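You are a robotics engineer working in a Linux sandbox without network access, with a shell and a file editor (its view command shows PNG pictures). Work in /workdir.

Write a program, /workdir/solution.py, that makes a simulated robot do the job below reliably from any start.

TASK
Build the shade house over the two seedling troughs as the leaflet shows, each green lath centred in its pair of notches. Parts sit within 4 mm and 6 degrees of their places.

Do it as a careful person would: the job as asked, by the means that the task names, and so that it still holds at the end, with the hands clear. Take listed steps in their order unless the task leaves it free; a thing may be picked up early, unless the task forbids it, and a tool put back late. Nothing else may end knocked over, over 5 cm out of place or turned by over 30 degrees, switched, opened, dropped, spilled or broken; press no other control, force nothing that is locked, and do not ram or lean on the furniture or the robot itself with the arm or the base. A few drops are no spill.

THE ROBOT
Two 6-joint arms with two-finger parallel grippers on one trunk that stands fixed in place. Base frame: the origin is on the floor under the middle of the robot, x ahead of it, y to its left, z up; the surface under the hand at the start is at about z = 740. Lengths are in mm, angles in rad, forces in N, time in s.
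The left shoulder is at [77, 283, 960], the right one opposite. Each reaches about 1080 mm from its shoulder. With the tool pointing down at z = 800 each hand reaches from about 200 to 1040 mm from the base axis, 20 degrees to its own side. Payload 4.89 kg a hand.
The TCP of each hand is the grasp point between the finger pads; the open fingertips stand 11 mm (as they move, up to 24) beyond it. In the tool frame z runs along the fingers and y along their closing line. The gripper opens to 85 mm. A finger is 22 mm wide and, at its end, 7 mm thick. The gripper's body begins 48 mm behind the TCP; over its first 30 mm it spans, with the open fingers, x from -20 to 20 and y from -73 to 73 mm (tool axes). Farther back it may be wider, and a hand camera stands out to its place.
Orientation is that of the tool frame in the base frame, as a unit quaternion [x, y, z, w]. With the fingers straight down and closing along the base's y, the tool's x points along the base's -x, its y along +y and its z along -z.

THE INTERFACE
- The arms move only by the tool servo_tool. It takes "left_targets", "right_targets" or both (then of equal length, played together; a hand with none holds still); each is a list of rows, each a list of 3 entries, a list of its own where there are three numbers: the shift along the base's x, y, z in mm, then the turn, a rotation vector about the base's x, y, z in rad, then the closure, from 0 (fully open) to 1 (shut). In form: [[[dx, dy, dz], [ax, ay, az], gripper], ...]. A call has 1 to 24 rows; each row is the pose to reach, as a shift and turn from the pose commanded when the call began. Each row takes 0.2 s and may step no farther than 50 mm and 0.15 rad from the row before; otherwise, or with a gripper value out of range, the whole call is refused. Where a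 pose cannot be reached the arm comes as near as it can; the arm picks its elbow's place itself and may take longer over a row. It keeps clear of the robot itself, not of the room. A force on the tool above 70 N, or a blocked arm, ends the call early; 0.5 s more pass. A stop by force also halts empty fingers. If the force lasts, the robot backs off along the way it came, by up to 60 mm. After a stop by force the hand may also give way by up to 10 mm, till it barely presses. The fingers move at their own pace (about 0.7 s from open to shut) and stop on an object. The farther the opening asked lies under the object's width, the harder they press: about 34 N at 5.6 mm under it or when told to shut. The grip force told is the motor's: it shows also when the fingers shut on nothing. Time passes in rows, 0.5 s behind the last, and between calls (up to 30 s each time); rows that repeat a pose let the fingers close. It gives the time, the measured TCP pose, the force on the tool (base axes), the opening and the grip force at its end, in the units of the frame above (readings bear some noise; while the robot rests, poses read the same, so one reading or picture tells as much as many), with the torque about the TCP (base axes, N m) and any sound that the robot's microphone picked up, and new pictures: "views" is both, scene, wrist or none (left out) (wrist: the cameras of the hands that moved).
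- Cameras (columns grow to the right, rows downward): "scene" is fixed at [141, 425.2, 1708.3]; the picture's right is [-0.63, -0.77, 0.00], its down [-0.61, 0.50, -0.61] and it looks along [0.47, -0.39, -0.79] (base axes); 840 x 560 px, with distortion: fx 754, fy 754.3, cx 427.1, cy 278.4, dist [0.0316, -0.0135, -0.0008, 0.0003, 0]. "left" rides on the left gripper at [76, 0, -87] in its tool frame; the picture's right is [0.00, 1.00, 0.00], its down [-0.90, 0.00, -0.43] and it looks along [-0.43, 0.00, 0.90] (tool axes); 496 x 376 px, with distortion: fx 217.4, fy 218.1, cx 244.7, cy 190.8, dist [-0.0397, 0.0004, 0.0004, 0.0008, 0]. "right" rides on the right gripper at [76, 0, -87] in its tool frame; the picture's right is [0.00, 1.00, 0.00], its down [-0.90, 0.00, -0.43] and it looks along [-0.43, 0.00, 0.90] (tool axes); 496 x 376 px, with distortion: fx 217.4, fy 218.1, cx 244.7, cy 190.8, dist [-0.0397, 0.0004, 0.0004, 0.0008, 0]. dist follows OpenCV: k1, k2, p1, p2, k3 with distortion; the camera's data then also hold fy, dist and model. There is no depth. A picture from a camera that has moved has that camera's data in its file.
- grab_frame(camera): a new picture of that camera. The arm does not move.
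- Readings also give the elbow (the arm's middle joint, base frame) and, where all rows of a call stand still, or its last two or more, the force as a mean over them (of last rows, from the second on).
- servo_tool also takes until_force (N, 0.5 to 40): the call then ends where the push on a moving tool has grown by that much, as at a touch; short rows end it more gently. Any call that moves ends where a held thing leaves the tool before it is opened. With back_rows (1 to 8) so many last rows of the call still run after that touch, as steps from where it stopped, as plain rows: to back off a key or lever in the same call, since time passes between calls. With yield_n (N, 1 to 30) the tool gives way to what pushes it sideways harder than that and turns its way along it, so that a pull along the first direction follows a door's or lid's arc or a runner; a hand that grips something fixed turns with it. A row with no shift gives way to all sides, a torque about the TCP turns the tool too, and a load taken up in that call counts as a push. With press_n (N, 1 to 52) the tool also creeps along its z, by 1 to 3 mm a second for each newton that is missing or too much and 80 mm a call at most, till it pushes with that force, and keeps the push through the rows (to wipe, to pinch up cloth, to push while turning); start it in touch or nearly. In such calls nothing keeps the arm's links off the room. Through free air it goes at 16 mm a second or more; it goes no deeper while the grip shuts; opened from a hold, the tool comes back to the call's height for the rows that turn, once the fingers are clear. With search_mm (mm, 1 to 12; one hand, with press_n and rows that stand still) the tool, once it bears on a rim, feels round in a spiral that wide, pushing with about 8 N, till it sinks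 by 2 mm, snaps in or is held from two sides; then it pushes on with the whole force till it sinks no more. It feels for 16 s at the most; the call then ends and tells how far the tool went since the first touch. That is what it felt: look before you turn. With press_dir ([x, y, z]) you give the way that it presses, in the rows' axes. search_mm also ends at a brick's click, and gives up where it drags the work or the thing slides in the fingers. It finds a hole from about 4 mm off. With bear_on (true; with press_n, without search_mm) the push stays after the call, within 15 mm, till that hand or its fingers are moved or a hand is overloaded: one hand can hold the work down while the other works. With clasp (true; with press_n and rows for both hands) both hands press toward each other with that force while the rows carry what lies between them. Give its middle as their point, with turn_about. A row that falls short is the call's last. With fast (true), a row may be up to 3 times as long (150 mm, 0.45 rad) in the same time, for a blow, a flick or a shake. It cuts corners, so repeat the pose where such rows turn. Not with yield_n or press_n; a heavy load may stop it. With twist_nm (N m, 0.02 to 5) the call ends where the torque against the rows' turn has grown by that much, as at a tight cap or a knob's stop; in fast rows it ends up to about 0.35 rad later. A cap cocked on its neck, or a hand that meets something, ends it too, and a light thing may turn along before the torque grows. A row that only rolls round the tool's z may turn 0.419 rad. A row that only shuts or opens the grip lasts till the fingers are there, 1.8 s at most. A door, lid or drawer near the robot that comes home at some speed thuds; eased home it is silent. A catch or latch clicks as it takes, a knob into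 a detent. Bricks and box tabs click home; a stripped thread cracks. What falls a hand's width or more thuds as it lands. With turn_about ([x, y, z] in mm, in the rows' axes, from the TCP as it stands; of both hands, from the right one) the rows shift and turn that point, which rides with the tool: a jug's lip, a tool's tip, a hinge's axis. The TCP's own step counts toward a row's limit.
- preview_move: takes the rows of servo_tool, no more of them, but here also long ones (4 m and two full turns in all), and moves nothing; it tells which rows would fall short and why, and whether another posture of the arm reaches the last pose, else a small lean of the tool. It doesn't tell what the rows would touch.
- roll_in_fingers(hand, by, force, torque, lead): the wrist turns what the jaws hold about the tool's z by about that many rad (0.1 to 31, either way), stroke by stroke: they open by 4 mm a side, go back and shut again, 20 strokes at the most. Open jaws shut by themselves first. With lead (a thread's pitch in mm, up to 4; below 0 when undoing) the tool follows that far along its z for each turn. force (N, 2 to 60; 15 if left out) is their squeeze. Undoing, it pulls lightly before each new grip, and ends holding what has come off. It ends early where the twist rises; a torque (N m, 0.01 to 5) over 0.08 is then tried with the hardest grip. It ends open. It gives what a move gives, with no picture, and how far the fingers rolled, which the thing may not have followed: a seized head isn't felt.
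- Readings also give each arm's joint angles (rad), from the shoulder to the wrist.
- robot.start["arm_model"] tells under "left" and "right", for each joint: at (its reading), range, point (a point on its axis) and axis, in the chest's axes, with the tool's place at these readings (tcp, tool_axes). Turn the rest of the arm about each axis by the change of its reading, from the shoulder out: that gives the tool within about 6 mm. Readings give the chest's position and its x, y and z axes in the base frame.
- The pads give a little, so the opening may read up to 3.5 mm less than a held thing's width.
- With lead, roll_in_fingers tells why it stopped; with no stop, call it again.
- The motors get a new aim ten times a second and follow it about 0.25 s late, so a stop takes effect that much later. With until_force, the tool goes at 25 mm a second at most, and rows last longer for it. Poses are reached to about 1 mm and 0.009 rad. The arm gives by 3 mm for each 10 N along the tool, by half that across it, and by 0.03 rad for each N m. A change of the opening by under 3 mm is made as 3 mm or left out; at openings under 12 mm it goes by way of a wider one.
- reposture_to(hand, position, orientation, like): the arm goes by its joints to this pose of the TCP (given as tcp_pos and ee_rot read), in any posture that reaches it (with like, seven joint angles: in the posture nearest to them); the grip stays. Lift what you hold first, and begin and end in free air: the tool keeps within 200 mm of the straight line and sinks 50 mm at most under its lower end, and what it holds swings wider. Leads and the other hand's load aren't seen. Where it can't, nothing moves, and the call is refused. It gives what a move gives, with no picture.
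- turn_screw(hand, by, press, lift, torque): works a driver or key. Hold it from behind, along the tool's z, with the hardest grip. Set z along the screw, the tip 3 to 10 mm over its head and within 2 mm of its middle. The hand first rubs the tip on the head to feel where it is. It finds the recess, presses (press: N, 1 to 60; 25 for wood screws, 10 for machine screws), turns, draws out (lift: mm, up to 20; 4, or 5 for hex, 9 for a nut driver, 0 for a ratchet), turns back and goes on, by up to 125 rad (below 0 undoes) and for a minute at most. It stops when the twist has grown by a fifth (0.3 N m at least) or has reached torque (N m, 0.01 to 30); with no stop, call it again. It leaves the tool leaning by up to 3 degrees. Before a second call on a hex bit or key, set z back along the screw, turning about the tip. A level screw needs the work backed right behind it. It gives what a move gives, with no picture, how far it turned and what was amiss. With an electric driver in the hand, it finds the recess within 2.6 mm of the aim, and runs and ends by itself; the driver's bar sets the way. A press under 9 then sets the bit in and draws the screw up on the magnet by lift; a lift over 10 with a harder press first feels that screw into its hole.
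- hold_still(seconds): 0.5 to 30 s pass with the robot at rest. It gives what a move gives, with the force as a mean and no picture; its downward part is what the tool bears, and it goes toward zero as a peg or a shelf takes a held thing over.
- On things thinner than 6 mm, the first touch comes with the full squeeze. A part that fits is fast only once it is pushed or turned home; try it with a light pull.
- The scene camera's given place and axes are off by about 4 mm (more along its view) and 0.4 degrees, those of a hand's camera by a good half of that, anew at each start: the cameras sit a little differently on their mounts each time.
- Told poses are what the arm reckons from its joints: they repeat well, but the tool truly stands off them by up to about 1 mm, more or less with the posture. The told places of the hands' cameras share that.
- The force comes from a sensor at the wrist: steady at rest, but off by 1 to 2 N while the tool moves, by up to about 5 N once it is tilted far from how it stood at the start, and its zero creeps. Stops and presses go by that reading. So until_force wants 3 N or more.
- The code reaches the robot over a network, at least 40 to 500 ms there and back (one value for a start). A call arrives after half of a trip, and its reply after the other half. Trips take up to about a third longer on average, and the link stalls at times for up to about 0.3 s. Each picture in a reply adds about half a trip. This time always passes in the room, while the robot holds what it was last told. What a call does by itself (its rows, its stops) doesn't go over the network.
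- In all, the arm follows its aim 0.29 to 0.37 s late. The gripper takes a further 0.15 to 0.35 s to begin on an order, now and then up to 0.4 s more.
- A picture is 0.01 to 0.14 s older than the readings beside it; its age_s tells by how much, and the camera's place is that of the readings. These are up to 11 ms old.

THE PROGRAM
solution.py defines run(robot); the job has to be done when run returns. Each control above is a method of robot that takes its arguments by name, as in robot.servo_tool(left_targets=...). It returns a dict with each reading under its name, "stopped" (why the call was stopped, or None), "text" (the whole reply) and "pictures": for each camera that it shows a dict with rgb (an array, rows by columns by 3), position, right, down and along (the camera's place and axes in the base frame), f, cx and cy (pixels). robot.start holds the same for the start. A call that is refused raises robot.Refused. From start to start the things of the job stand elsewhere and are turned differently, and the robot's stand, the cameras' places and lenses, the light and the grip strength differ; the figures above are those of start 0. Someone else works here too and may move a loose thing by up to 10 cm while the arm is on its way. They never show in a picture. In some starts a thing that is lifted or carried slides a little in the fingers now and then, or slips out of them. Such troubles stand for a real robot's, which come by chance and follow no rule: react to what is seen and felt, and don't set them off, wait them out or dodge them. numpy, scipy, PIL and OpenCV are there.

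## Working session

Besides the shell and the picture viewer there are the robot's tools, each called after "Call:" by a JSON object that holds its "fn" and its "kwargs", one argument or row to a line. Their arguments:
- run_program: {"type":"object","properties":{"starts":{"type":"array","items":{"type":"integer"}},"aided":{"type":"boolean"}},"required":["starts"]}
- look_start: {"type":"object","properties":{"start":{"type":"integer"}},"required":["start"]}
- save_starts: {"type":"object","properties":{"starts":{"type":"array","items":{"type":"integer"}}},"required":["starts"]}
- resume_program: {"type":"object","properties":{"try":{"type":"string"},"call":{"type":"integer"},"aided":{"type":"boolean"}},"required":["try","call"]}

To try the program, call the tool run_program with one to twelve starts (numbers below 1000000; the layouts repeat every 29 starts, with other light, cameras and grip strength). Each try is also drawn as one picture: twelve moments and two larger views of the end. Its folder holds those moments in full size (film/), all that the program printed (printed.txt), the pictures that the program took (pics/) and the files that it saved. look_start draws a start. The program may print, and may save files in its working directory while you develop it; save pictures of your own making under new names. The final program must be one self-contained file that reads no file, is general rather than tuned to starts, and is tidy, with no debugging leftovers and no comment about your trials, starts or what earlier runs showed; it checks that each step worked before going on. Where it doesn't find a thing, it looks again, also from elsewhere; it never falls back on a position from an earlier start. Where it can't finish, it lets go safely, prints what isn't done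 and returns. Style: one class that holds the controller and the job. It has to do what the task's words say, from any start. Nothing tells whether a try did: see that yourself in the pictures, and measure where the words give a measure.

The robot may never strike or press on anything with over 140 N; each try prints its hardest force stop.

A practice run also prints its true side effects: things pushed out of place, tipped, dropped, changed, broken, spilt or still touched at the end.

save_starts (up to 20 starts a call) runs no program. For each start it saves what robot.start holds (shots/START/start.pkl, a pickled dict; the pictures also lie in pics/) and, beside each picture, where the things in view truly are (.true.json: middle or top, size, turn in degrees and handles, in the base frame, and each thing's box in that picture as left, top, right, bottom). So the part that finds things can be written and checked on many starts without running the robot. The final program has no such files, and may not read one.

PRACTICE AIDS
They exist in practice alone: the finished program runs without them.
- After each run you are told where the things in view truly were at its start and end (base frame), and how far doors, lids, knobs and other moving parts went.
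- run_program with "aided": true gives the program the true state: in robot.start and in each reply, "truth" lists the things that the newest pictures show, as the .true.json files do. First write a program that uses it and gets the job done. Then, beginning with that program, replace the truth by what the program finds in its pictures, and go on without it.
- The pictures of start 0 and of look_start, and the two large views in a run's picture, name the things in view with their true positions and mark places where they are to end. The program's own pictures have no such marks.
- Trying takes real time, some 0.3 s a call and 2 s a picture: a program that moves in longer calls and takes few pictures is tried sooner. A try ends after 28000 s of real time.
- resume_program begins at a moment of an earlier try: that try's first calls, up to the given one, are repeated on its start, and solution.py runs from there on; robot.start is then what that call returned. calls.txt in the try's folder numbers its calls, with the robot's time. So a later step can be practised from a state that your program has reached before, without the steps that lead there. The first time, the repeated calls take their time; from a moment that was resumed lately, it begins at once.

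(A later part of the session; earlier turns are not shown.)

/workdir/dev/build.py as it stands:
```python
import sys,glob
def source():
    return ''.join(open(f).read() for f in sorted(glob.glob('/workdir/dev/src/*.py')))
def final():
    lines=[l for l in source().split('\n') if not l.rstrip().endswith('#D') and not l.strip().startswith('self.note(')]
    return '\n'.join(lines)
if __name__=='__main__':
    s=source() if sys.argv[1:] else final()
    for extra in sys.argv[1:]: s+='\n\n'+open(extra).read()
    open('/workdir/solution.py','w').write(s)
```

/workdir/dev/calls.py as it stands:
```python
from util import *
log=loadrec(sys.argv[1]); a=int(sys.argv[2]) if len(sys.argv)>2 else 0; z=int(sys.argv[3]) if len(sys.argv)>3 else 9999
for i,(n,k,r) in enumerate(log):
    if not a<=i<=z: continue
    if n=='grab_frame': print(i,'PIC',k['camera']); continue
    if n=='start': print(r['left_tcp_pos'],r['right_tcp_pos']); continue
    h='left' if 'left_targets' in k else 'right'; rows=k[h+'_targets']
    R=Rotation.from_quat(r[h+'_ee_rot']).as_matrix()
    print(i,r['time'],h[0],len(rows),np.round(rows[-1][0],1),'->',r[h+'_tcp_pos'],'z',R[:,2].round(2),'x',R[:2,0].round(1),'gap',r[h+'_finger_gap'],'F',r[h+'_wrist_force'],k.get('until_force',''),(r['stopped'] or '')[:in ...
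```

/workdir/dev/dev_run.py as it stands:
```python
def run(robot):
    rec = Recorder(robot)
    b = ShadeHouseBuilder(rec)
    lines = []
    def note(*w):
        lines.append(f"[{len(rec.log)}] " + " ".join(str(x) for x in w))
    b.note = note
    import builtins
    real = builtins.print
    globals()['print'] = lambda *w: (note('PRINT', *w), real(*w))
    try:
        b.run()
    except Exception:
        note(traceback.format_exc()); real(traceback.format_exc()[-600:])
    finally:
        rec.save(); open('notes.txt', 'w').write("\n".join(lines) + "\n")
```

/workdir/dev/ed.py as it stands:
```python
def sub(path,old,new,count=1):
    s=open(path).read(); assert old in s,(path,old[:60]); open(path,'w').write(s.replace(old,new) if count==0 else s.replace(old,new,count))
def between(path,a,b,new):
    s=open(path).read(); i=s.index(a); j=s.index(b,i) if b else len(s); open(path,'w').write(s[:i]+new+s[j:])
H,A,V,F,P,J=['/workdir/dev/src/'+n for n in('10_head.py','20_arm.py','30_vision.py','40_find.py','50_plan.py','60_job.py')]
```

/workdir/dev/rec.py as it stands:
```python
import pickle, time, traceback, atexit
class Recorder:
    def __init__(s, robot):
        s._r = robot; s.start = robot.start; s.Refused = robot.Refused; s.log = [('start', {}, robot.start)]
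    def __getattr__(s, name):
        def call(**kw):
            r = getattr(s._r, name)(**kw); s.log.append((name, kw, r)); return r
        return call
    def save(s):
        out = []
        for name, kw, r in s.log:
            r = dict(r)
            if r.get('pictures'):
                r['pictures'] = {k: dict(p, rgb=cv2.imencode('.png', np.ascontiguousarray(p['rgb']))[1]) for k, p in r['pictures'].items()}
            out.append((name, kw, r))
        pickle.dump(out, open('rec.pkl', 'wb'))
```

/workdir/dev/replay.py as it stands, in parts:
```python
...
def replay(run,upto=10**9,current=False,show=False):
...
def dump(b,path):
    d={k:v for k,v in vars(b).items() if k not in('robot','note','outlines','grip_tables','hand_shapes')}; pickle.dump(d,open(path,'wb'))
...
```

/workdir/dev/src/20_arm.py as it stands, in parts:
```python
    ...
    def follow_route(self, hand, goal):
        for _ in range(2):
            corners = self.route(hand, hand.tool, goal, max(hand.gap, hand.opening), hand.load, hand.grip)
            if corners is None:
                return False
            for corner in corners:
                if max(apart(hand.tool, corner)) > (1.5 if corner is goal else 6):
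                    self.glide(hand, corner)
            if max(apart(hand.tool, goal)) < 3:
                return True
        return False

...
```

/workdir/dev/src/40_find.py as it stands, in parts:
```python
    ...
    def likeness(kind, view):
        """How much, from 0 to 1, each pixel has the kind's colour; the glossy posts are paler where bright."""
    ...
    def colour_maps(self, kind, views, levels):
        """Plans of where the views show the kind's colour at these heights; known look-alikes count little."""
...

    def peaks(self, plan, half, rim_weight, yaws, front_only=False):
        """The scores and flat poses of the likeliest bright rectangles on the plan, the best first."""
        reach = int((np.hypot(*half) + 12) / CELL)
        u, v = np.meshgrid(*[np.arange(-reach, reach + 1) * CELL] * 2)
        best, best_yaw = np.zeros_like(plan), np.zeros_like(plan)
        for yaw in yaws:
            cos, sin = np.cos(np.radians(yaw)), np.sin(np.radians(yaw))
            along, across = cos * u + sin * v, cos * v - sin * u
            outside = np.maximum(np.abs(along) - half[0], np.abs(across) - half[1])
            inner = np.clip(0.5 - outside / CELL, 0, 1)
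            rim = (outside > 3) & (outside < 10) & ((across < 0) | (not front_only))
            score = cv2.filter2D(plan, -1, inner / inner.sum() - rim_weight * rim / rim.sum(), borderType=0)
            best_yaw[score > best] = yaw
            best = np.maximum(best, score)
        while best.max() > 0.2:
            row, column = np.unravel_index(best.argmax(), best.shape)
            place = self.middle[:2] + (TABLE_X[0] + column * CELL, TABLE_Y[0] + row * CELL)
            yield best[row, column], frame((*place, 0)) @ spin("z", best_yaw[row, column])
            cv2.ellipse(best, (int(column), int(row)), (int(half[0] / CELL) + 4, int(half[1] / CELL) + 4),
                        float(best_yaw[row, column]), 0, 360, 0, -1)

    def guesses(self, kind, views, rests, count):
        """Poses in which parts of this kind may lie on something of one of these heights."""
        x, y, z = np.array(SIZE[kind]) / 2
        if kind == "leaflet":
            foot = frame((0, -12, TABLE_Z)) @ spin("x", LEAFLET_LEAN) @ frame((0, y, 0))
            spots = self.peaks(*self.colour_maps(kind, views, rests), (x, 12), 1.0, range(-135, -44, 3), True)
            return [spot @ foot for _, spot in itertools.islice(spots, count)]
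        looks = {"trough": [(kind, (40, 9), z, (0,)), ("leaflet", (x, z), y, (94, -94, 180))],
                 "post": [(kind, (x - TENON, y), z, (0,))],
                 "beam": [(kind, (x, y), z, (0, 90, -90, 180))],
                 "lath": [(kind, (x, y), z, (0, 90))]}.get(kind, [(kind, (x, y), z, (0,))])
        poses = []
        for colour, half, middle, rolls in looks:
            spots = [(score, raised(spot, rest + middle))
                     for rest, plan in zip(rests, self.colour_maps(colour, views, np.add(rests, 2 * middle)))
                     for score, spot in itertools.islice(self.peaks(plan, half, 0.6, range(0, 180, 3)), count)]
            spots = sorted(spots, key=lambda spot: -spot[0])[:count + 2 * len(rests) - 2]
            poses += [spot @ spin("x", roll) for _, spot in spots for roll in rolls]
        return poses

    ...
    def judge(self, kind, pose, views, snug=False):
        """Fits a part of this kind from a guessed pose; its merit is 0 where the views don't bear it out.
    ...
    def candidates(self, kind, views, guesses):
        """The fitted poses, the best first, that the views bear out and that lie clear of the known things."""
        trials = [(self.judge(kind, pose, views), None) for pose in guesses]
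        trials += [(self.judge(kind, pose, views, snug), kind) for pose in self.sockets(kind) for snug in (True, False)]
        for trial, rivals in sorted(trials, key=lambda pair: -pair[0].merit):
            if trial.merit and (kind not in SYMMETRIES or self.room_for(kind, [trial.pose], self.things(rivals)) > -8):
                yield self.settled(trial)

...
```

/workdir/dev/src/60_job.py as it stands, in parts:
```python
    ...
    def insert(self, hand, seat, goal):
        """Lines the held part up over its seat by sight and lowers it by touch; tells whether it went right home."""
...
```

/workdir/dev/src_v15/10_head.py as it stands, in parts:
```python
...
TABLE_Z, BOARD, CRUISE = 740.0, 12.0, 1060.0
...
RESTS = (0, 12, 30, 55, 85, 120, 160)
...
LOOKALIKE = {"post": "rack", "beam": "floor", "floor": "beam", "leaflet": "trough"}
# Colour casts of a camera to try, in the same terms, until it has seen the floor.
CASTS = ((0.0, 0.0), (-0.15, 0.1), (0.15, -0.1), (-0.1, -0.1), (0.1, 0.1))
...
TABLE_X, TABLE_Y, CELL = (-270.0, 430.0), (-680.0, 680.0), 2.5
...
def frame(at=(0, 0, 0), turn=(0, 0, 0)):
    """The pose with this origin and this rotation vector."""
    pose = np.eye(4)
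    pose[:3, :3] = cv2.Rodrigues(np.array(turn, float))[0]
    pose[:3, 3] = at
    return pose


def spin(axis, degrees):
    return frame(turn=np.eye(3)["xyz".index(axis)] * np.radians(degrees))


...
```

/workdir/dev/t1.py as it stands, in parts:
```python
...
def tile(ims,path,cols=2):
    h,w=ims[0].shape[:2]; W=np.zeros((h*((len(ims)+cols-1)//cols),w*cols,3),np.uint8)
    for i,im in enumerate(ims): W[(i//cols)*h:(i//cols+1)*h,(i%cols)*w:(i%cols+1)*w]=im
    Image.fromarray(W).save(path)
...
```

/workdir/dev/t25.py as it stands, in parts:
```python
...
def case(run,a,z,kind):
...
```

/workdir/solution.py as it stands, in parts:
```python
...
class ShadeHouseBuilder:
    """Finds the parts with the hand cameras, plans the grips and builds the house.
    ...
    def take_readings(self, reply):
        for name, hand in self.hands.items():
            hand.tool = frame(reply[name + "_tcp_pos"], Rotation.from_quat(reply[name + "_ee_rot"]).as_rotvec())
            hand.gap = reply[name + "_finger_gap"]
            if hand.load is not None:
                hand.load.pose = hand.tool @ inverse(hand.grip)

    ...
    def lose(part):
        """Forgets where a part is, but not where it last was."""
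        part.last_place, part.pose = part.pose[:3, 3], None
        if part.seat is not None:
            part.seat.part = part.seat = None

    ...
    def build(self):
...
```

```bash
cd /workdir; python dev/story.py runs/024_start{202,311,314,317,322,326,331,338}; ls -la runs/024_start202/
```

```text
== runs/024_start202 
[59]TtrL0.6@532,252,767 f4.0 p1.0
[78]TtrL0.4@635,298,766 f4.0 p0.97
[98]TpoL1.1@725,268,826 f4.0 p0.84
[119]TpoL0.0@725,328,826 f4.0 p0.67
[138]TpoL0.4@724,388,826 DROP SLIP Fpo@583,110,762
[172]TpoL15.7@583,111,762 f4.0 p0.92
[193]TpoL0.0@725,208,826 f4.0 p0.92
[213]TbeL1.8@496,-2,762 DROP SLIP Fbe@522,2,761 <243 beam [549.  -2. 761.] [  0. 240.  -0.]> Fbe@555,61,761
[280]TbeL5.4@555,61,762 DROP SLIP
[357]TbeR1.8@522,2,761 f4.0 p0.86 <499 A beam is not to be found.> <500 Not done: 1 x beam, 6 x lath>
== runs/024_start311 
[59]TtrL0.6@695,455,766 f4.0 p1.0
[79]TtrL0.4@606,458,766 f4.0 p0.99
[99]TpoL0.7@775,488,825 DROP SLIP Fpo@874,300,748
[134]TpoL17.7@875,300,748 f4.0 f8.0 f4.0 p0.74
[168]TpoL0.0@775,308,825 DROP SLIP Fpo@888,289,748
[205]TpoL17.2@888,289,748 g0.78(-3,4,5d) f4.0 p0.83
[226]TpoL0.1@775,428,825 DROP SLIP Fpo@740,-52,777^0.31 Fla@696,-140,756
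[285]TpoL9.9@740,-53,777 f4.0 p0.73
[306]TpoL0.0@775,368,825 f4.0 p0.79
[326]TbeL1.9@599,98,760 f4.0 p0.81
[345]TbeL1.9@524,412,760 DROP SLIP Fbe@550,399,762r0.00
[379]TbeL11.2@549,399,763 Fbe@588,216,760
[414]TbeL2.2@588,216,760 f4.0 p0.82
[433]TlaL3.5@696,-140,757 f4.0 p0.96
[451]TlaL0.7@527,-145,755 f4.0 p0.98
[469]TlaL0.9@695,-170,756 f4.0 p1.0
[487]TlaR1.1@594,-298,756 f4.0 p0.97
[505]TlaR0.5@696,-258,756 f4.0 p1.0
[522]TlaR0.4@696,-214,756 f4.0 f8.0 f4.0 f8.0 p0.95 <555 The shade house is built.>
== runs/024_start314 
<69 something has been moved>
[73]TtrL0.2@535,413,767 DROP SLIP Ftr@646,273,788^0.21r-0.96 Fpo@819,271,749 <132 something has been moved>
[204]TtrL9.4@646,274,789 Ftr@495,343,774r-0.88
[241]TtrL9.5@496,343,774 Ftr@494,365,769r0.00
[276]TtrL16.8@494,365,769 Ftr@496,337,767
[316]TtrL0.4@496,337,767 f4.0 p0.92
[334]TtrL0.2@589,291,767 f4.0 p0.91
[356]TpoL14.7@819,272,749 f4.0 p0.85
[378]TpoL0.0@675,438,826 f4.0 p0.79 <400 something has been moved>
[404]TpoL0.3@673,378,832 g0.95(-2,5,1d) f4.0 p0.82 Fpo@676,318,826
[449]TpoL0.0@675,318,826 DROP SLIP Fpo@564,156,781
[485]TpoL13.8@563,156,782 f4.0 p0.62
[508]TbeL1.9@500,48,761 f4.0 p0.82
[525]TbeL1.9@435,84,761 DROP SLIP Fbe@438,85,761
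[559]TbeR2.1@438,86,762 f4.0 p0.81
[577]TlaR0.6@595,-308,758 f4.0 p0.92
[595]TlaR0.5@595,-264,757 f4.0 p1.0
[613]TlaR0.4@595,-220,758 f4.0 p1.0
[631]TlaR0.3@595,-176,757 f4.0 p1.0
[648]TlaR0.3@694,-364,758 f4.0 p1.0
[666]TlaR1.7@596,-132,757 f4.0 p0.94 <692 The shade house is built.>
== runs/024_start317 
[58]TtrL0.6@638,371,766 f4.0 p1.0
[77]TtrL0.4@505,274,766 f4.0 p0.99
[95]TpoL1.1@724,327,826 DROP SLIP Fpo@679,183,768^-0.15
[130]TpoL12.1@678,184,768 f4.0 p0.86
[152]TpoL0.0@724,267,826 f4.0 p0.72
[171]TpoL0.4@724,387,826 f4.0 p0.75
[192]TpoL0.0@724,207,825 f4.0 p0.89
[212]TbeL1.8@502,-32,761 f4.0 p0.8
[229]TbeL1.8@548,-2,761 f4.0 p0.81
[247]TlaR0.8@646,-270,757 f4.0 p1.0
[265]TlaR0.3@646,-314,758 f4.0 p0.97
[282]TlaR0.2@646,-358,757 f4.0 p1.0
[299]TlaR0.3@673,-224,757 f4.0 p1.0
[316]TlaR0.2@646,-402,757 f4.0 p1.0
[334]TlaR1.7@646,-182,757 f4.0 p0.91 <360 The shade house is built.>
== runs/024_start322 
[59]TtrL0.6@430,314,765 f4.0 f8.0 p0.99
[81]TtrL0.4@535,298,766 g1.0(-0,-6,-0d) f4.0 Ftr@542,-2,780
[124]TpoL0.4@626,268,825 f4.0 p0.8
[145]TpoL0.0@626,328,825 f4.0 p0.62
[164]TpoL0.4@624,387,825 f4.0 p0.86
[185]TpoL0.0@625,208,825 g0.93(-1,9,0d) f4.0 p0.86 m2.7/5.4 Fpo@510,120,827
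[228]TbeL1.8@396,-2,761 DROP SLIP Fbe@397,-1,760
[262]TbeR2.1@397,-0,761 f4.0 p0.77
[279]TbeR1.8@449,-2,761 f4.0 p0.82
[297]TlaR0.5@545,-270,757 f4.0 p0.94
[315]TlaR0.3@545,-314,757 f4.0 p1.0
[334]TlaR0.2@545,-226,757 f4.0 p0.98 <352 something has been moved> Fla@519,-312,756
[380]TlaR0.7@519,-312,756 f4.0 p0.97
[398]TlaR0.4@545,-402,757 f4.0 p1.0
[416]TlaR1.5@545,-182,757 DROP SLIP Fla@560,-154,756
[452]TlaR15.7@561,-153,756 f4.0 p0.97 <478 The shade house is built.>
== runs/024_start326 
[60]TtrL0.6@691,316,766 DROP SLIP Ftr@598,337,770r0.10 <95 something has been moved> Fbe@526,134,761
[123]TtrL17.3@598,338,769 Ftr@648,254,766
[160]TtrL0.2@648,255,766 f4.0 p0.96
[178]TtrL0.4@541,397,765 f4.0 f8.0 p1.0
[198]TpoL1.3@775,438,825 f4.0 p0.8
[219]TpoL0.0@776,258,825 f4.0 p0.81
[238]TpoL0.2@775,318,825 f4.0 p0.76
[259]TpoL0.0@776,378,825 f4.0 p0.89
[279]TbeL2.0@526,134,761 f4.0 p0.78
[296]TbeL1.9@599,48,761 f4.0 p0.78
[314]TlaL1.1@695,-176,757 f4.0 p0.92
[332]TlaR1.4@695,-309,758 DROP SLIP Fla@704,-176,757
[369]TlaR1.4@704,-176,757 f4.0 p1.0 <392 something has been moved> Fla@611,-284,757
[420]TlaR0.9@611,-284,757 g0.95(0,3,3d) f4.0 p0.98
[442]TlaR0.4@695,-221,757 f4.0 p0.95
[460]TlaR0.4@695,-353,758 f4.0 p1.0
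[478]TlaR1.3@695,-133,757 f4.0 p0.95 <504 The shade house is built.>
== runs/024_start331 
[58]TtrL0.6@602,437,765 f4.0 p0.97
[80]TtrL0.4@693,391,765 f4.0 p0.8
[100]TpoL1.3@775,318,824 f4.0 p0.78
[122]TpoL0.0@775,258,825 f4.0 p0.7
[141]TpoL0.2@774,438,823 f4.0 p0.71
[162]TpoL0.0@775,378,824 f4.0 p0.83
[182]TbeL1.9@546,48,760 f4.0 p0.86
[199]TbeL1.9@599,48,760 f4.0 p0.81
[217]TlaL1.1@695,-176,756 f4.0 p0.92
[236]TlaL1.4@695,-132,756 f4.0 p0.95
[255]TlaR0.8@695,-264,756 f4.0 p1.0
[272]TlaR0.2@695,-309,757 f4.0 p1.0
[290]TlaR0.3@695,-221,757 f4.0 p1.0
[307]TlaR0.3@651,-367,757 f4.0 p0.98 <333 The shade house is built.>
== runs/024_start338 
[67]TtrL0.6@569,466,766 DROP SLIP Ftr@649,282,770r0.07
[101]TtrL16.4@648,282,771 Ftr@622,301,767
[136]TtrL0.3@622,301,767 f4.0 p1.0
[156]TtrL0.4@685,400,767 f4.0 p0.97
[176]TpoL0.7@774,488,826 DROP SLIP Fpo@741,73,782
[210]TpoL0.7@774,308,826 DROP SLIP Fpo@881,128,753^-0.07
[245]TpoL13.2@881,128,753 f4.0 f8.0 p0.8 m5.6/3.2 Fpo@800,-24,828
[292]TpoL0.0@774,428,826 DROP SLIP Fpo@648,338,762
[326]TpoL13.7@648,338,762 f4.0 p0.73
[347]TpoL0.1@775,368,826 f4.0 p0.72 <364 post [740.  73. 782.] [   0. -120.    0.]> Fpo@739,38,781
[400]TpoR35.8@740,39,781 f4.0 p0.88
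[422]TbeL2.2@517,-66,762 f4.0 p0.83
[439]TbeL1.9@599,98,762 f4.0 p0.8
[457]TlaL0.9@695,-170,757 f4.0 p0.97
[475]TlaL1.1@695,-126,757 f4.0 p0.98 <494 something has been moved> Fla@620,-174,757
[524]TlaR1.3@620,-173,757 DROP SLIP Fla@620,-173,757
[557]TlaR1.6@621,-173,757 f4.0 p1.0
[575]TlaR0.8@696,-302,757 f4.0 p1.0
[592]TlaR0.4@721,-259,757 f4.0 p1.0
[609]TlaR0.4@696,-214,757 f4.0 p0.97 <635 The shade house is built.>
total 41976
drwxr-xr-x  4 agent agent     4096 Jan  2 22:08 .
drwxr-xr-x 71 agent agent     4096 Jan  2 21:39 ..
-rw-r--r--  1 agent agent    11341 Jan  1  1970 calls.txt
drwxr-xr-x  2 agent agent     4096 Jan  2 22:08 film
-rw-r--r--  1 agent agent  1728563 Jan  1  1970 film.png
-rw-r--r--  1 agent agent    62707 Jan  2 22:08 notes.txt
drwxr-xr-x  2 agent agent    12288 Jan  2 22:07 pics
-rw-r--r--  1 agent agent       87 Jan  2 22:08 printed.txt
-rw-r--r--  1 agent agent 41051237 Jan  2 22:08 rec.pkl
-rw-r--r--  1 agent agent    88518 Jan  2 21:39 solution.py
```

View /workdir/runs/024_start202/film.png

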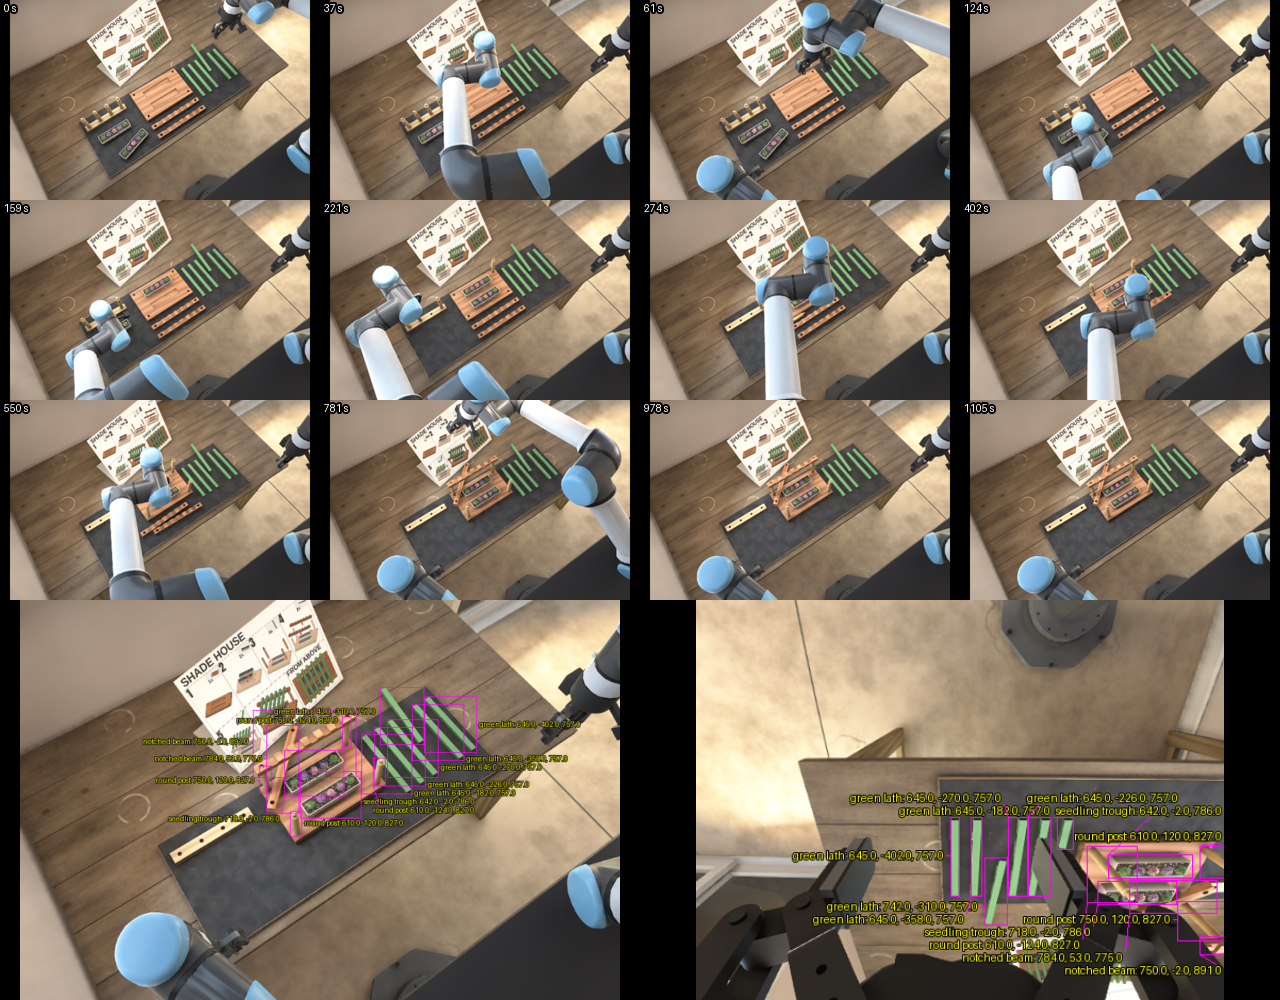

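```bash
cd /workdir; python dev/calls.py runs/024_start202 284 356 | grep PIC | tr '\n' ' '; echo; python dev/calls.py runs/024_start202 281 288 30 | cut -c1-150; cat dev/t25.py; cat dev/pics.py; awk -F'[][]' '$2>=285 && $2<=356' runs/024_start202/notes.txt | grep judge | awk '$5>0.4' | cut -c1-100 | head -40
```

```text
288 PIC left 291 PIC left 294 PIC left 297 PIC left 300 PIC left 303 PIC left 306 PIC left 309 PIC left 312 PIC left 315 PIC left 318 PIC left 321 PIC left 324 PIC left 327 PIC left 330 PIC left 333 PIC left 337 PIC right 340 PIC right 343 PIC right 346 PIC right 349 PIC right 352 PIC right 356 PIC right 
281 582.9 l 3 [0. 0. 0.] -> [551.6, 162.3, 777.9] z [ 0. -0. -1.] x [-0.  1.] gap 22.0 F [-0.4, 0.4, 0.5]  
282 584.2 l 3 [ 0.  0. 30.] -> [551.7, 162.4, 808.4] z [ 0. -0. -1.] x [-0.  1.] gap 22.0 F [-0.3, 0.6, -0.6]  
283 585.9 l 4 [  0.   0. 135.] -> [551.6, 162.6, 943.3] z [ 0. -0. -1.] x [-0.  1.] gap 22.0 F [-0.7, 0.1, -0.4]  
284 588.2 l 8 [198.3 -64.   -3.3] -> [749.9, 98.3, 940.0] z [ 0.01 -0.   -1.  ] x [-0.  1.] gap 27.2 F [-0.8, 0.4, 0.3]  
285 590.0 l 3 [0 0 0] -> [749.8, 98.3, 940.0] z [ 0.01 -0.   -1.  ] x [-0.  1.] gap 0.0 F [-0.9, 0.3, 0.3]  
286 594.2 l 17 [ 59.4 -75.9  78.2] -> [809.2, 22.5, 1018.0] z [ 0.18 -0.1  -0.98] x [-1. -0.] gap 30.0 F [-0.2, 0.4, 0.0]  
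287 595.1 l 1 [0. 0. 0.] -> [809.2, 22.8, 1018.2] z [ 0.18 -0.1  -0.98] x [-1. -0.] gap 30.0 F [-0.4, 0.3, -0.4]  
288 PIC left
"""offline search test: state at call A (old source), views A..B, current code"""
from replay import *
from events import things
def case(run,a,z,kind):
    b,log=replay('../runs/'+run,a); dump(b,'/tmp/s.pkl'); b=restore('/tmp/s.pkl',log); V=[]
    for i in range(a,z+1):
        if log[i][0]=='grab_frame': b.robot.i=i-1; V.append(b.look(b.hands[log[i][1]['camera']]))
    tr={tuple(t['centre']):(t.get('yaw'),t.get('tilt')) for i in range(a,z+1) for t in things(log[i][2]) if kind in t['name'] and not any(length(p.pose[:3,3]-t['centre'])<6 for p in b.things(kind))}
    out=[]; b.note=lambda *w: out.append(w); t0=time.time()
    c=list(b.candidates(kind,V,b.guesses(kind,V,TABLE_Z+np.array(RESTS),3)))
    print(run,kind,len(V),'truth',tr,'%.0fs'%(time.time()-t0)); 
    for p in c[:4]: print('   ',p[:3,3].round(1),p[:3,0].round(2),p[:3,2].round(2))
    print('   ',sorted([w[3:6] for w in out],reverse=True)[:8])
    return b,V,c
if __name__=='__main__':
    for spec in sys.argv[1:]:
        r,a,z,k=spec.split(':'); case(r,int(a),int(z),k)
from util import *
log=loadrec(sys.argv[1]); ims=[]; s=float(sys.argv[2])
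for c in map(int,sys.argv[3:]):
    while log[c][0]!='grab_frame': c+=1
    n,k,r=log[c]; p=list(r['pictures'].values())[0]['rgb']; im=cv2.resize(np.ascontiguousarray(p[...,:3]),None,fx=s,fy=s,interpolation=cv2.INTER_CUBIC)
    cv2.putText(im,str(c),(5,20),0,0.7,(255,0,0),2); ims.append(im)
tile(ims,cols=2 if s>1 or len(ims)<5 else 3)
[316]   judge beam False 0.44 76 0.9 [842.9 571.1 806.8]
[316]   judge beam False 0.43 50 0.87 [847.4 574.3 805.5]
[316]   judge beam False 0.45 82 0.9 [860.8 603.2 783.4]
[316]   judge beam False 0.48 55 0.9 [858.2 608.4 780.4]
[316]   judge beam False 0.5 60 0.83 [874.4 628.8 765.7]
[316]   judge beam False 0.43 78 0.92 [862.7 647.7 750.8]
[316]   judge beam False 0.49 56 0.92 [866.7 646.8 752.3]
[316]   judge beam False 0.45 69 0.89 [809.5 480.9 873. ]
[353]   judge beam False 0.5 242 0.89 [839.4 674.3 731.6]
[353]   judge beam False 0.42 176 0.96 [1104.5  341.7  748.6]
[353]   judge beam False 0.42 177 0.82 [810.  670.5 740.9]
[353]   judge beam False 0.48 230 0.87 [839.9 665.8 740.8]
[353]   judge beam False 0.5 217 0.76 [748.5 652.5 757.3]
[353]   judge beam False 0.46 194 0.95 [1105.4  291.4  742.5]
```

```bash
cd /workdir/dev; python pics.py ../runs/024_start202 1.3 288 291 294 297; ls ../v/a.png; python t25.py 024_start202:286:297:beam 024_start202:286:315:beam 2>&1 | cut -c1-400
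```

```text
../v/a.png
024_start202 beam 4 truth {(784.0, 53.0, 775.0): (-44.0, 169)} 9s
    [(np.float64(0.33), 75, np.float32(0.69)), (np.float64(0.26), 50, np.float32(0.68)), (np.float64(0.24), 190, np.float32(0.25)), (np.float64(0.24), 79, np.float32(0.92)), (np.float64(0.22), 57, np.float32(0.93)), (np.float64(0.22), 22, np.float32(0.8)), (np.float64(0.21), 97, np.float32(0.9)), (np.float64(0.21), 61, np.float32(0.92))]
024_start202 beam 10 truth {(784.0, 53.0, 775.0): (-44.0, 169)} 40s
    [(np.float64(0.5), 60, np.float32(0.83)), (np.float64(0.49), 56, np.float32(0.92)), (np.float64(0.48), 55, np.float32(0.9)), (np.float64(0.45), 82, np.float32(0.9)), (np.float64(0.45), 69, np.float32(0.89)), (np.float64(0.44), 76, np.float32(0.9)), (np.float64(0.43), 78, np.float32(0.92)), (np.float64(0.43), 50, np.float32(0.87))]
```

View /workdir/v/a.png

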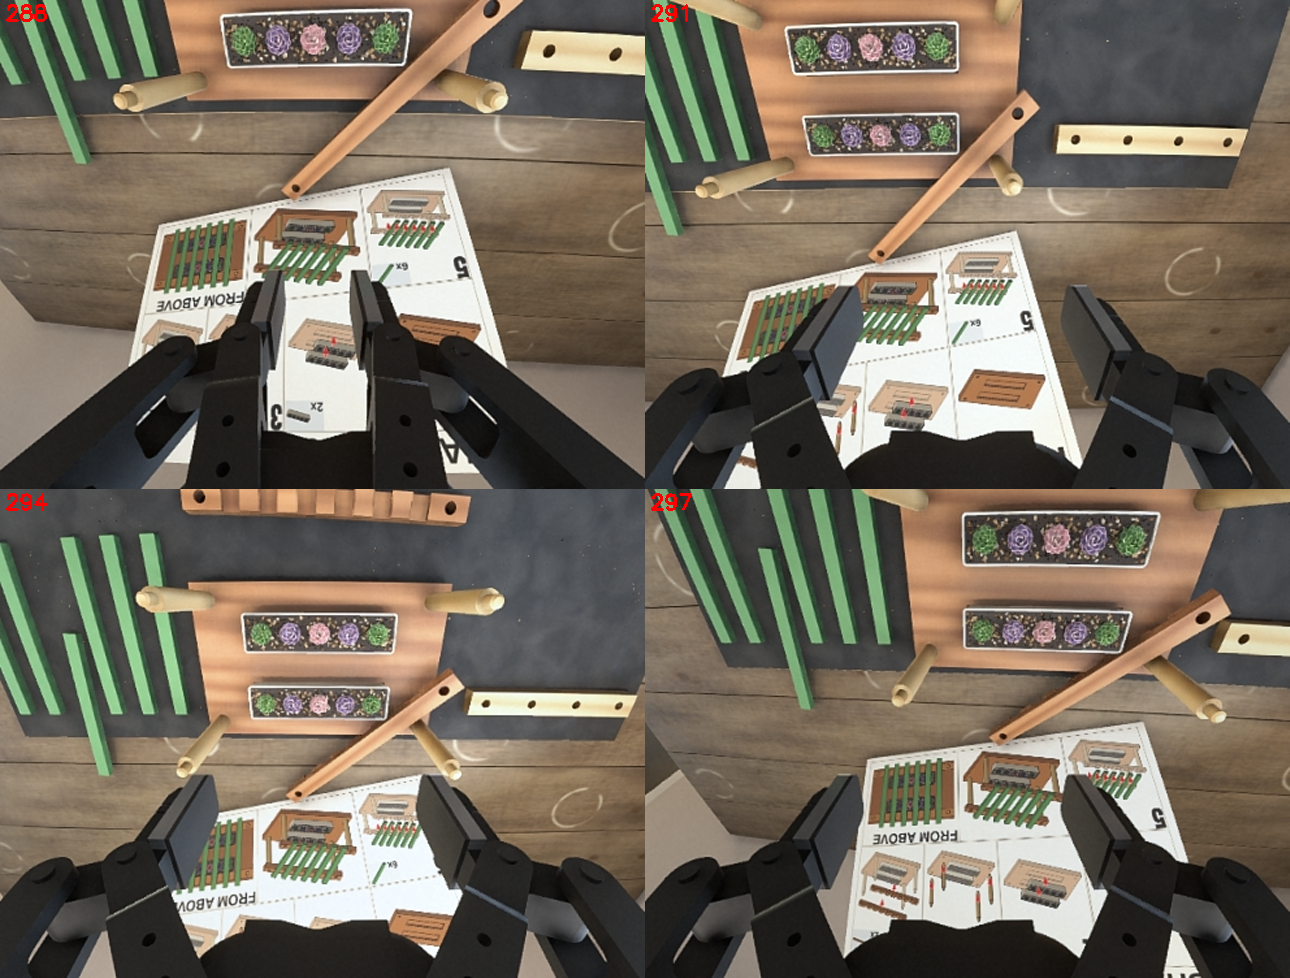

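```bash
cd /workdir/dev; cat > /tmp/t.py <<'EOF'
import sys; sys.path.insert(0,'/workdir/dev')
from t25 import *
b,V,c=case('024_start202',286,297,'beam')
print(b.hands['left'].cast)
maps=list(b.colour_maps('beam',V,TABLE_Z+np.array(RESTS[:4])+18))
for p in b.guesses('beam',V,TABLE_Z+np.array(RESTS),3)[::4]: print(p[:3,3].round(),int(np.degrees(np.arctan2(p[1,0],p[0,0]))))
ims=[np.dstack([(m.T*255).clip(0,255).astype(np.uint8)]*3)[:, ::-1] for m in maps]
ims+= [cv2.resize(np.dstack([(b.likeness('beam',v)*255).astype(np.uint8)]*3),ims[0].shape[1::-1]) for v in V[:2]]
tile(ims,cols=2)
P=frame((784,53,775))@spin('z',-44)
for s in (-11,11,0):
    t=b.judge('beam',P@spin('y',s)@spin('x',180),V); print(s,t.merit,t.pose[:3,3].round(),t.pose[:3,0].round(2))
EOF
python /tmp/t.py 2>&1 | cut -c1-200
```

```text
024_start202 beam 4 truth {(784.0, 53.0, 775.0): (-44.0, 169)} 8s
    [(np.float64(0.33), 75, np.float32(0.69)), (np.float64(0.26), 50, np.float32(0.68)), (np.float64(0.24), 190, np.float32(0.25)), (np.float64(0.24), 79, np.float32(0.92)), (np.float64(0.22), 57, np.
[-0.06  0.03]
[837. 390. 869.] 26
[840. 430. 834.] 26
[835. 460. 804.] 26
[817. 335. 909.] 26
[840. 490. 779.] 26
[840. 510. 761.] 26
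[1090.  430.  749.] 90
[835. 520. 749.] 26
[1090.  383.  761.] 90
[1090.  373.  779.] 90
[807. 278. 834.] 125
[970. 590. 749.] 26
[882. 260. 909.] 72
[820. 358. 761.] 125
[1090.  368.  804.] 90
-11 0.0 [785.  50. 775.] [ 0.65 -0.72  0.24]
11 6.052727541176035 [784.  52. 776.] [ 0.71 -0.68 -0.19]
0 6.054569619793128 [784.  52. 776.] [ 0.71 -0.68 -0.19]
```

View /workdir/v/a.png

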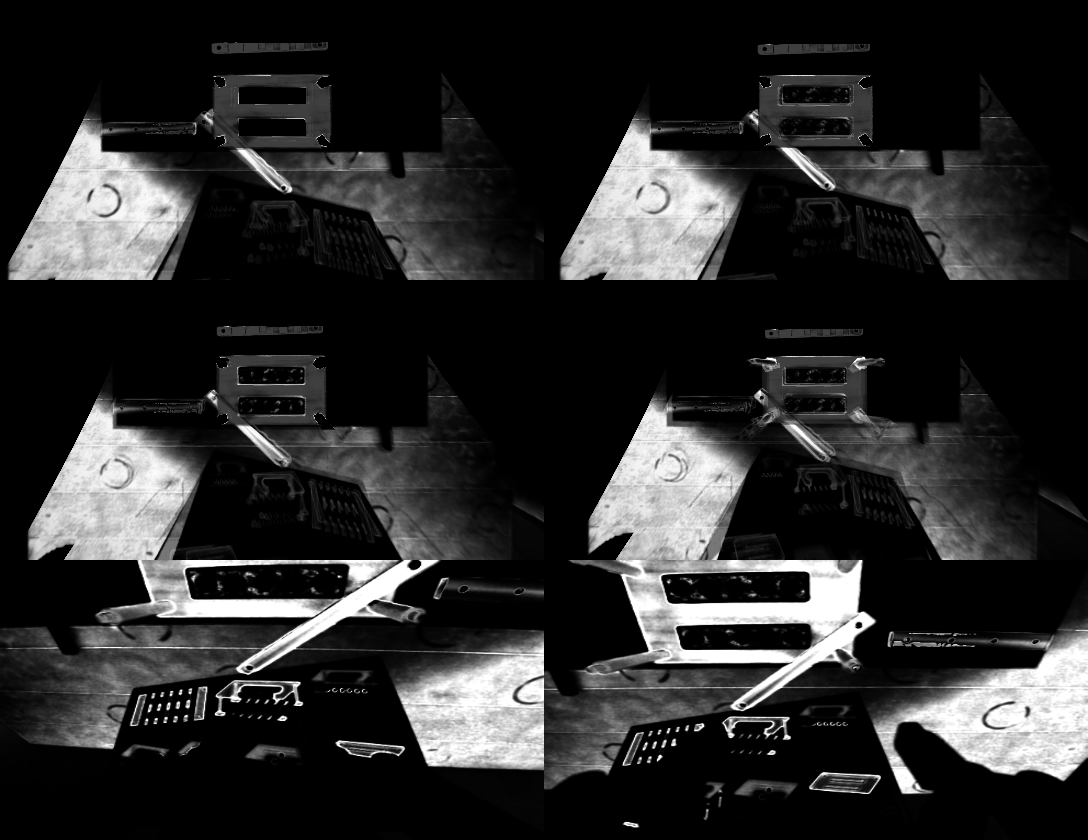

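```bash
cd /workdir; cat > /tmp/e.py <<'EOF'
import sys; sys.path.insert(0,'/workdir/dev')
from ed import *
between(F,'    def peaks(self','            best_yaw[score > best]','''    def peaks(self, plan, half, contrast, yaws):
        """The scores and flat poses of the likeliest bright rectangles on the plan, the best first."""
        reach = int((np.hypot(*half) + 12) / CELL)
        u, v = np.meshgrid(*[np.arange(-reach, reach + 1) * CELL] * 2)
        best, best_yaw = np.zeros_like(plan), np.zeros_like(plan)
        for yaw in yaws:
            cos, sin = np.cos(np.radians(yaw)), np.sin(np.radians(yaw))
            along, across = cos * u + sin * v, cos * v - sin * u
            outside = np.maximum(np.abs(along) - half[0], np.abs(across) - half[1])
            inner = np.clip(0.5 - outside / CELL, 0, 1)
            weight, sides = CONTRASTS[contrast]
            rims = [(outside > 3) & (outside < 10) & (side * across >= 0) for side in sides]
            score = np.min([cv2.filter2D(plan, -1, inner / inner.sum() - weight * rim / rim.sum(), borderType=0)
                            for rim in rims], 0)
''')
sub(F,'''    def guesses(self, kind, views, rests, count):''','''    def guesses(self, kind, views, rests, count, contrast="all round"):''')
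sub(F,'''(x, 12), 1.0, range(-135, -44, 3), True)''','''(x, 12), "in front", range(-135, -44, 3))''')
sub(F,'''self.peaks(plan, half, 0.6, range(0, 180, 3))''','''self.peaks(plan, half, contrast, range(0, 180, 3))''')
sub(F,'''        for _ in range(2):
            guesses = self.guesses(part.kind, views, TABLE_Z + np.array(RESTS), 3)
            pose = next(self.candidates(part.kind, views, guesses), None)
            if pose is None:
                return
''','''        for contrast in ("all round", "each side"):
            guesses = self.guesses(part.kind, views, TABLE_Z + np.array(RESTS), 3, contrast)
            pose = next(self.candidates(part.kind, views, guesses), None)
            if pose is None:
                continue
''')
sub(H,'''# Colour casts of''','''# Ways for a thing to stand out by colour: how much its surround counts, and on which sides (0: both as one).
CONTRASTS = {"all round": (0.6, [0]), "in front": (1.0, [-1]), "each side": (0.85, [-1, 1])}
# Colour casts of''')
EOF
python /tmp/e.py; cd dev; sed -i 's/np.array(RESTS),3)))/np.array(RESTS),3,os.environ.get("C","all round"))))/; s/^from replay import \*/import os\nfrom replay import */' t25.py; for r in 024_start311 024_start314 024_start326 024_start338 024_start317 024_start322; do echo $r; grep -n "DROP\|found" ../runs/$r/notes.txt | awk -F'[][]' '$2>60' | sed 's/^[0-9]*://' | cut -c1-22 | tr '\n' ';'; echo; done; C="each side" python t25.py 024_start202:286:297:beam 024_start202:286:315:beam 2>&1 | sed 's/np.float..//g' | cut -c1-200
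```

```text
024_start311
[105] DROP post;[129] found post [874.;[176] DROP post;[200] found post [888.;[232] DROP post;[256] found post [740.;[280] found lath [ 695;[351] DROP beam;[375] found beam [549.;[410] found beam [588.;
024_start314
[62] found leaflet [89;[62] found board [574.;[62] found post [675.5;[62] found post [675.5;[62] found post [675.7;[62] found post [675.5;[62] found trough [589;[62] found trough [478;[62] found beam [499.2;[62] found beam [434.4;[62] found lath [ 595.;[62] found lath [ 694.;[62] found lath [ 595.;[62] found lath [ 595.;[62] found lath [ 595.;[62] found lath [ 595.;[79] DROP trough;[103] found trough [64;[127] found post [819.;[237] found trough [49;[272] found trough [49;[312] found trough [49;[445] found post [675.;[457] DROP post;[481] found post [564.;[530] DROP beam;[554] found beam [438.;
024_start326
[66] DROP trough;[90] found trough [597;[119] found beam [526.;[156] found trough [64;[338] DROP lath;[364] found lath [ 704;[416] found lath [ 611;
024_start338
[61] found leaflet [10;[61] found board [674.;[61] found post [774.7;[61] found post [774.4;[61] found post [774.5;[61] found post [774.6;[61] found trough [685;[61] found trough [569;[61] found beam [598.9;[61] found beam [517.5;[61] found lath [ 720.;[61] found lath [ 695.;[61] found lath [ 695.;[61] found lath [ 695.;[61] found lath [663.2;[61] found lath [ 695.;[73] DROP trough;[97] found trough [648;[132] found trough [62;[182] DROP post;[206] found post [741.;[216] DROP post;[240] found post [881.;[288] found post [800.;[298] DROP post;[322] found post [648.;[394] found post [739.;[520] found lath [ 620;[529] DROP lath;[553] found lath [ 620;
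024_start317
[101] DROP post;[125] found post [679.;
024_start322
[120] found trough [54;[224] found post [509.;[233] DROP beam;[257] found beam [ 3.9;[376] found lath [ 518;[422] DROP lath;[446] found lath [ 560;
024_start202 beam 4 truth {(784.0, 53.0, 775.0): (-44.0, 169)} 36s
    [783.8  52.5 775.7] [-0.71  0.68  0.19] [-0.13  0.14 -0.98]
    [783.8  52.5 775.7] [-0.71  0.68  0.19] [-0.13  0.14 -0.98]
    [783.8  52.5 775.7] [-0.71  0.68  0.19] [-0.13  0.14 -0.98]
    [783.8  52.5 775.7] [-0.71  0.68  0.19] [-0.13  0.14 -0.98]
    [((0.96), 466, (0.74)), ((0.96), 466, (0.74)), ((0.96), 466, (0.74)), ((0.96), 466, (0.74)), ((0.64), 440, (0.74)), ((0.64), 440, (0.74)), ((0.64), 439, (0.74)), ((0.48), 360, (0.81))]
024_start202 beam 10 truth {(784.0, 53.0, 775.0): (-44.0, 169)} 35s
    [783.8  52.5 775.7] [-0.71  0.68  0.19] [-0.13  0.13 -0.98]
    [783.8  52.5 775.7] [-0.71  0.68  0.19] [-0.13  0.13 -0.98]
    [783.8  52.5 775.7] [-0.71  0.68  0.19] [-0.13  0.13 -0.98]
    [783.8  52.5 775.7] [-0.71  0.68  0.19] [ 0.13 -0.13  0.98]
    [((0.96), 542, (0.69)), ((0.96), 542, (0.69)), ((0.96), 542, (0.69)), ((0.63), 514, (0.69)), ((0.63), 513, (0.69)), ((0.63), 512, (0.69)), ((0.4), 356, (0.87)), ((0.4), 342, (0.82))]
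```

```bash
cd /workdir; python dev/build.py dev/rec.py dev/dev_run.py; python -m py_compile solution.py
```

```text
(no output)
```

Call:
{"fn": "resume_program", "kwargs": {
  "try": "024_start202",
  "call": 285,
  "aided": true
}}

```text
start 202: the program ran to its end; ended at 640 s after 25 calls; force stops 0; side effects: none; picture: runs/025_start202/film.png
truly, at the start (base frame, mm): seedling trough middle [532.0, 252.0, 772.0], turned -74.0 degrees; seedling trough middle [635.0, 298.0, 772.0], turned -90.0 degrees; round post middle [725.0, 388.0, 825.0], turned -90.0 degrees; round post middle [725.0, 328.0, 825.0], turned -90.0 degrees; round post middle [725.0, 268.0, 825.0], turned -90.0 degrees; round post middle [725.0, 208.0, 825.0], turned -90.0 degrees; notched beam middle [549.0, -2.0, 761.0], turned -90.0 degrees; notched beam middle [496.0, -2.0, 761.0], turned -90.0 degrees; green lath middle [645.0, -182.0, 757.0], turned -90.0 degrees; green lath middle [645.0, -226.0, 757.0], turned -90.0 degrees; green lath middle [645.0, -270.0, 757.0], turned -90.0 degrees; green lath middle [742.0, -310.0, 757.0], turned 85.0 degrees; green lath middle [645.0, -358.0, 757.0], turned -90.0 degrees; green lath middle [645.0, -402.0, 757.0], turned -90.0 degrees; shade house floor middle [680.0, -2.0, 762.0], turned -90.0 degrees; black potting board middle [625.0, -2.0, 755.0], turned -90.0 degrees
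truly, at the end (base frame, mm): seedling trough middle [718.0, -2.0, 786.0], turned -90.0 degrees; seedling trough middle [642.0, -2.0, 786.0], turned 90.0 degrees; round post middle [610.0, -124.0, 827.0], turned -103.0 degrees; round post middle [750.0, 120.0, 827.0], turned -101.0 degrees; round post middle [750.0, -124.0, 827.0], turned -120.0 degrees; round post middle [610.0, 120.0, 827.0], turned -104.0 degrees; notched beam middle [784.0, 53.0, 775.0], turned -44.0 degrees; notched beam middle [521.0, 3.0, 761.0], turned -92.0 degrees; green lath middle [645.0, -182.0, 757.0], turned -90.0 degrees; green lath middle [645.0, -226.0, 757.0], turned -90.0 degrees; green lath middle [645.0, -270.0, 757.0], turned -90.0 degrees; green lath middle [742.0, -310.0, 757.0], turned 85.0 degrees; green lath middle [645.0, -358.0, 757.0], turned -90.0 degrees; green lath middle [645.0, -402.0, 757.0], turned -90.0 degrees
Stopping: the floor is not to be seen
Not done: nothing has been built.
```

```bash
cd /workdir; cut -c1-100 runs/025_start202/notes.txt | sort -k5 -n -r | awk '$3=="floor"' | head -8; for r in runs/024_start*; do grep -m1 -B30 "found floor" $r/notes.txt | awk '$3=="floor"{printf "%s/%s ",$5,$6}'; echo; done
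```

```text
[9]   judge floor False 0.59 115 0.65 [674.8  -2.4 762.1]
[15]   judge floor False 0.59 333 0.61 [674.9  -2.3 761.9]
[12]   judge floor False 0.59 228 0.82 [675.   -2.3 762.2]
[25]   judge floor False 0.5 570 0.43 [675.   -5.5 761.6]
[22]   judge floor False 0.47 443 0.46 [674.9  -5.3 761.5]
[9]   judge floor False 0.39 69 0.83 [767.1 -19.7 765.8]
[9]   judge floor False 0.37 50 0.93 [ 853.5 -339.1  765.7]
[15]   judge floor False 0.37 176 0.32 [582.9 -51.6 768.9]
1.0/194 0.56/109 0.3/57 -2.4/761.7] 
1.0/171 0.32/62 0.3/54 100./760. 
1.0/194 0.34/43 0.2/29 49.1/762.9] 
0.97/188 0.37/72 0.35/68 -4.3/762. 
1.0/194 0.2/34 0.11/15 -2.4/756.4] 
1.0/190 0.33/64 0.41/80 49.7/759.9] 
0.96/183 0.57/110 0.25/24 50.2/755.1] 
1.0/170 0.31/26 0.34/65 97.4/765.3] 
```

```bash
cd /workdir; cat dev/replay.py; tail -3 runs/024_start202/calls.txt; sed -n 283,287p runs/024_start202/calls.txt
```

```text
"""Replays a recorded run with the source of that run; returns the builder at the first departure or at call `upto`."""
from util import *
class Halt(BaseException): pass
def replay(run,upto=10**9,current=False,show=False):
    log=loadrec(run); ns={}
    src=source() if current else open(run+'/solution.py').read().split('import pickle, time, traceback')[0]
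    exec(src,ns); ns['print']=lambda *a:None
    class R(Replay):
        def __getattr__(s,name):
            def call(**kw):
                if s.i>=min(upto,len(s.log)): raise Halt()
                n,k,r=s.log[s.i]
                if n!=name: print('departs at',s.i); raise Halt()
                s.i+=1; return r
            return call
    rp=R(log); b=ns['ShadeHouseBuilder'](rp); b.note=(lambda *a:print(rp.i,*a)) if show else lambda *a:None
    try: b.run()
    except Halt: pass
    return b,log
def dump(b,path):
    d={k:v for k,v in vars(b).items() if k not in('robot','note','outlines','grip_tables','hand_shapes')}; pickle.dump(d,open(path,'wb'))
def restore(path,log):
    rp=Replay(log); b=ShadeHouseBuilder(rp); vars(b).update(pickle.load(open(path,'rb'))); b.note=lambda *a:None; return b
if __name__=='__main__':
    b,log=replay(sys.argv[1],int(sys.argv[2])); dump(b,sys.argv[3])
497 1072.8 s servo_tool
498 1072.8 s grab_frame
499 1105.0 s servo_tool
283 585.9 s servo_tool
284 588.2 s servo_tool
285 590.0 s servo_tool
286 594.2 s servo_tool
287 595.1 s servo_tool
```

```bash
cd /workdir; cat > dev/mkresume.py <<'EOF'
"""usage: mkresume.py RUN CALL -> builds a dev solution that restores the controller's state after that call"""
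from replay import *
import base64,subprocess
b,log=replay('/workdir/runs/'+sys.argv[1],int(sys.argv[2])+1); dump(b,'/tmp/s.pkl')
blob=base64.b64encode(open('/tmp/s.pkl','rb').read()).decode()
open('/tmp/res.py','w').write(f'''import base64
def _survey(self):
    vars(self).update(pickle.loads(base64.b64decode("{blob}")))
    for hand in self.hands.values():
        if hand.load is not None and self.robot.start[hand.name + "_finger_gap"] < 5:
            part, hand.load = hand.load, None; self.lose(part)
    self.take_readings(self.robot.start)
ShadeHouseBuilder.survey = _survey
''')
subprocess.run(['python','/workdir/dev/build.py','/workdir/dev/rec.py','/tmp/res.py']+sys.argv[3:]+['/workdir/dev/dev_run.py'])
print([(p.kind,None if p.pose is None else p.pose[:3,3].round().tolist()) for p in b.parts if p.kind in('beam',)],[h.load for h in b.hands.values()])
EOF
cd dev; python mkresume.py 024_start202 285; cd ..; python -m py_compile solution.py
```

```text
[('beam', None), ('beam', [521.0, 2.0, 761.0])] [None, None]
```

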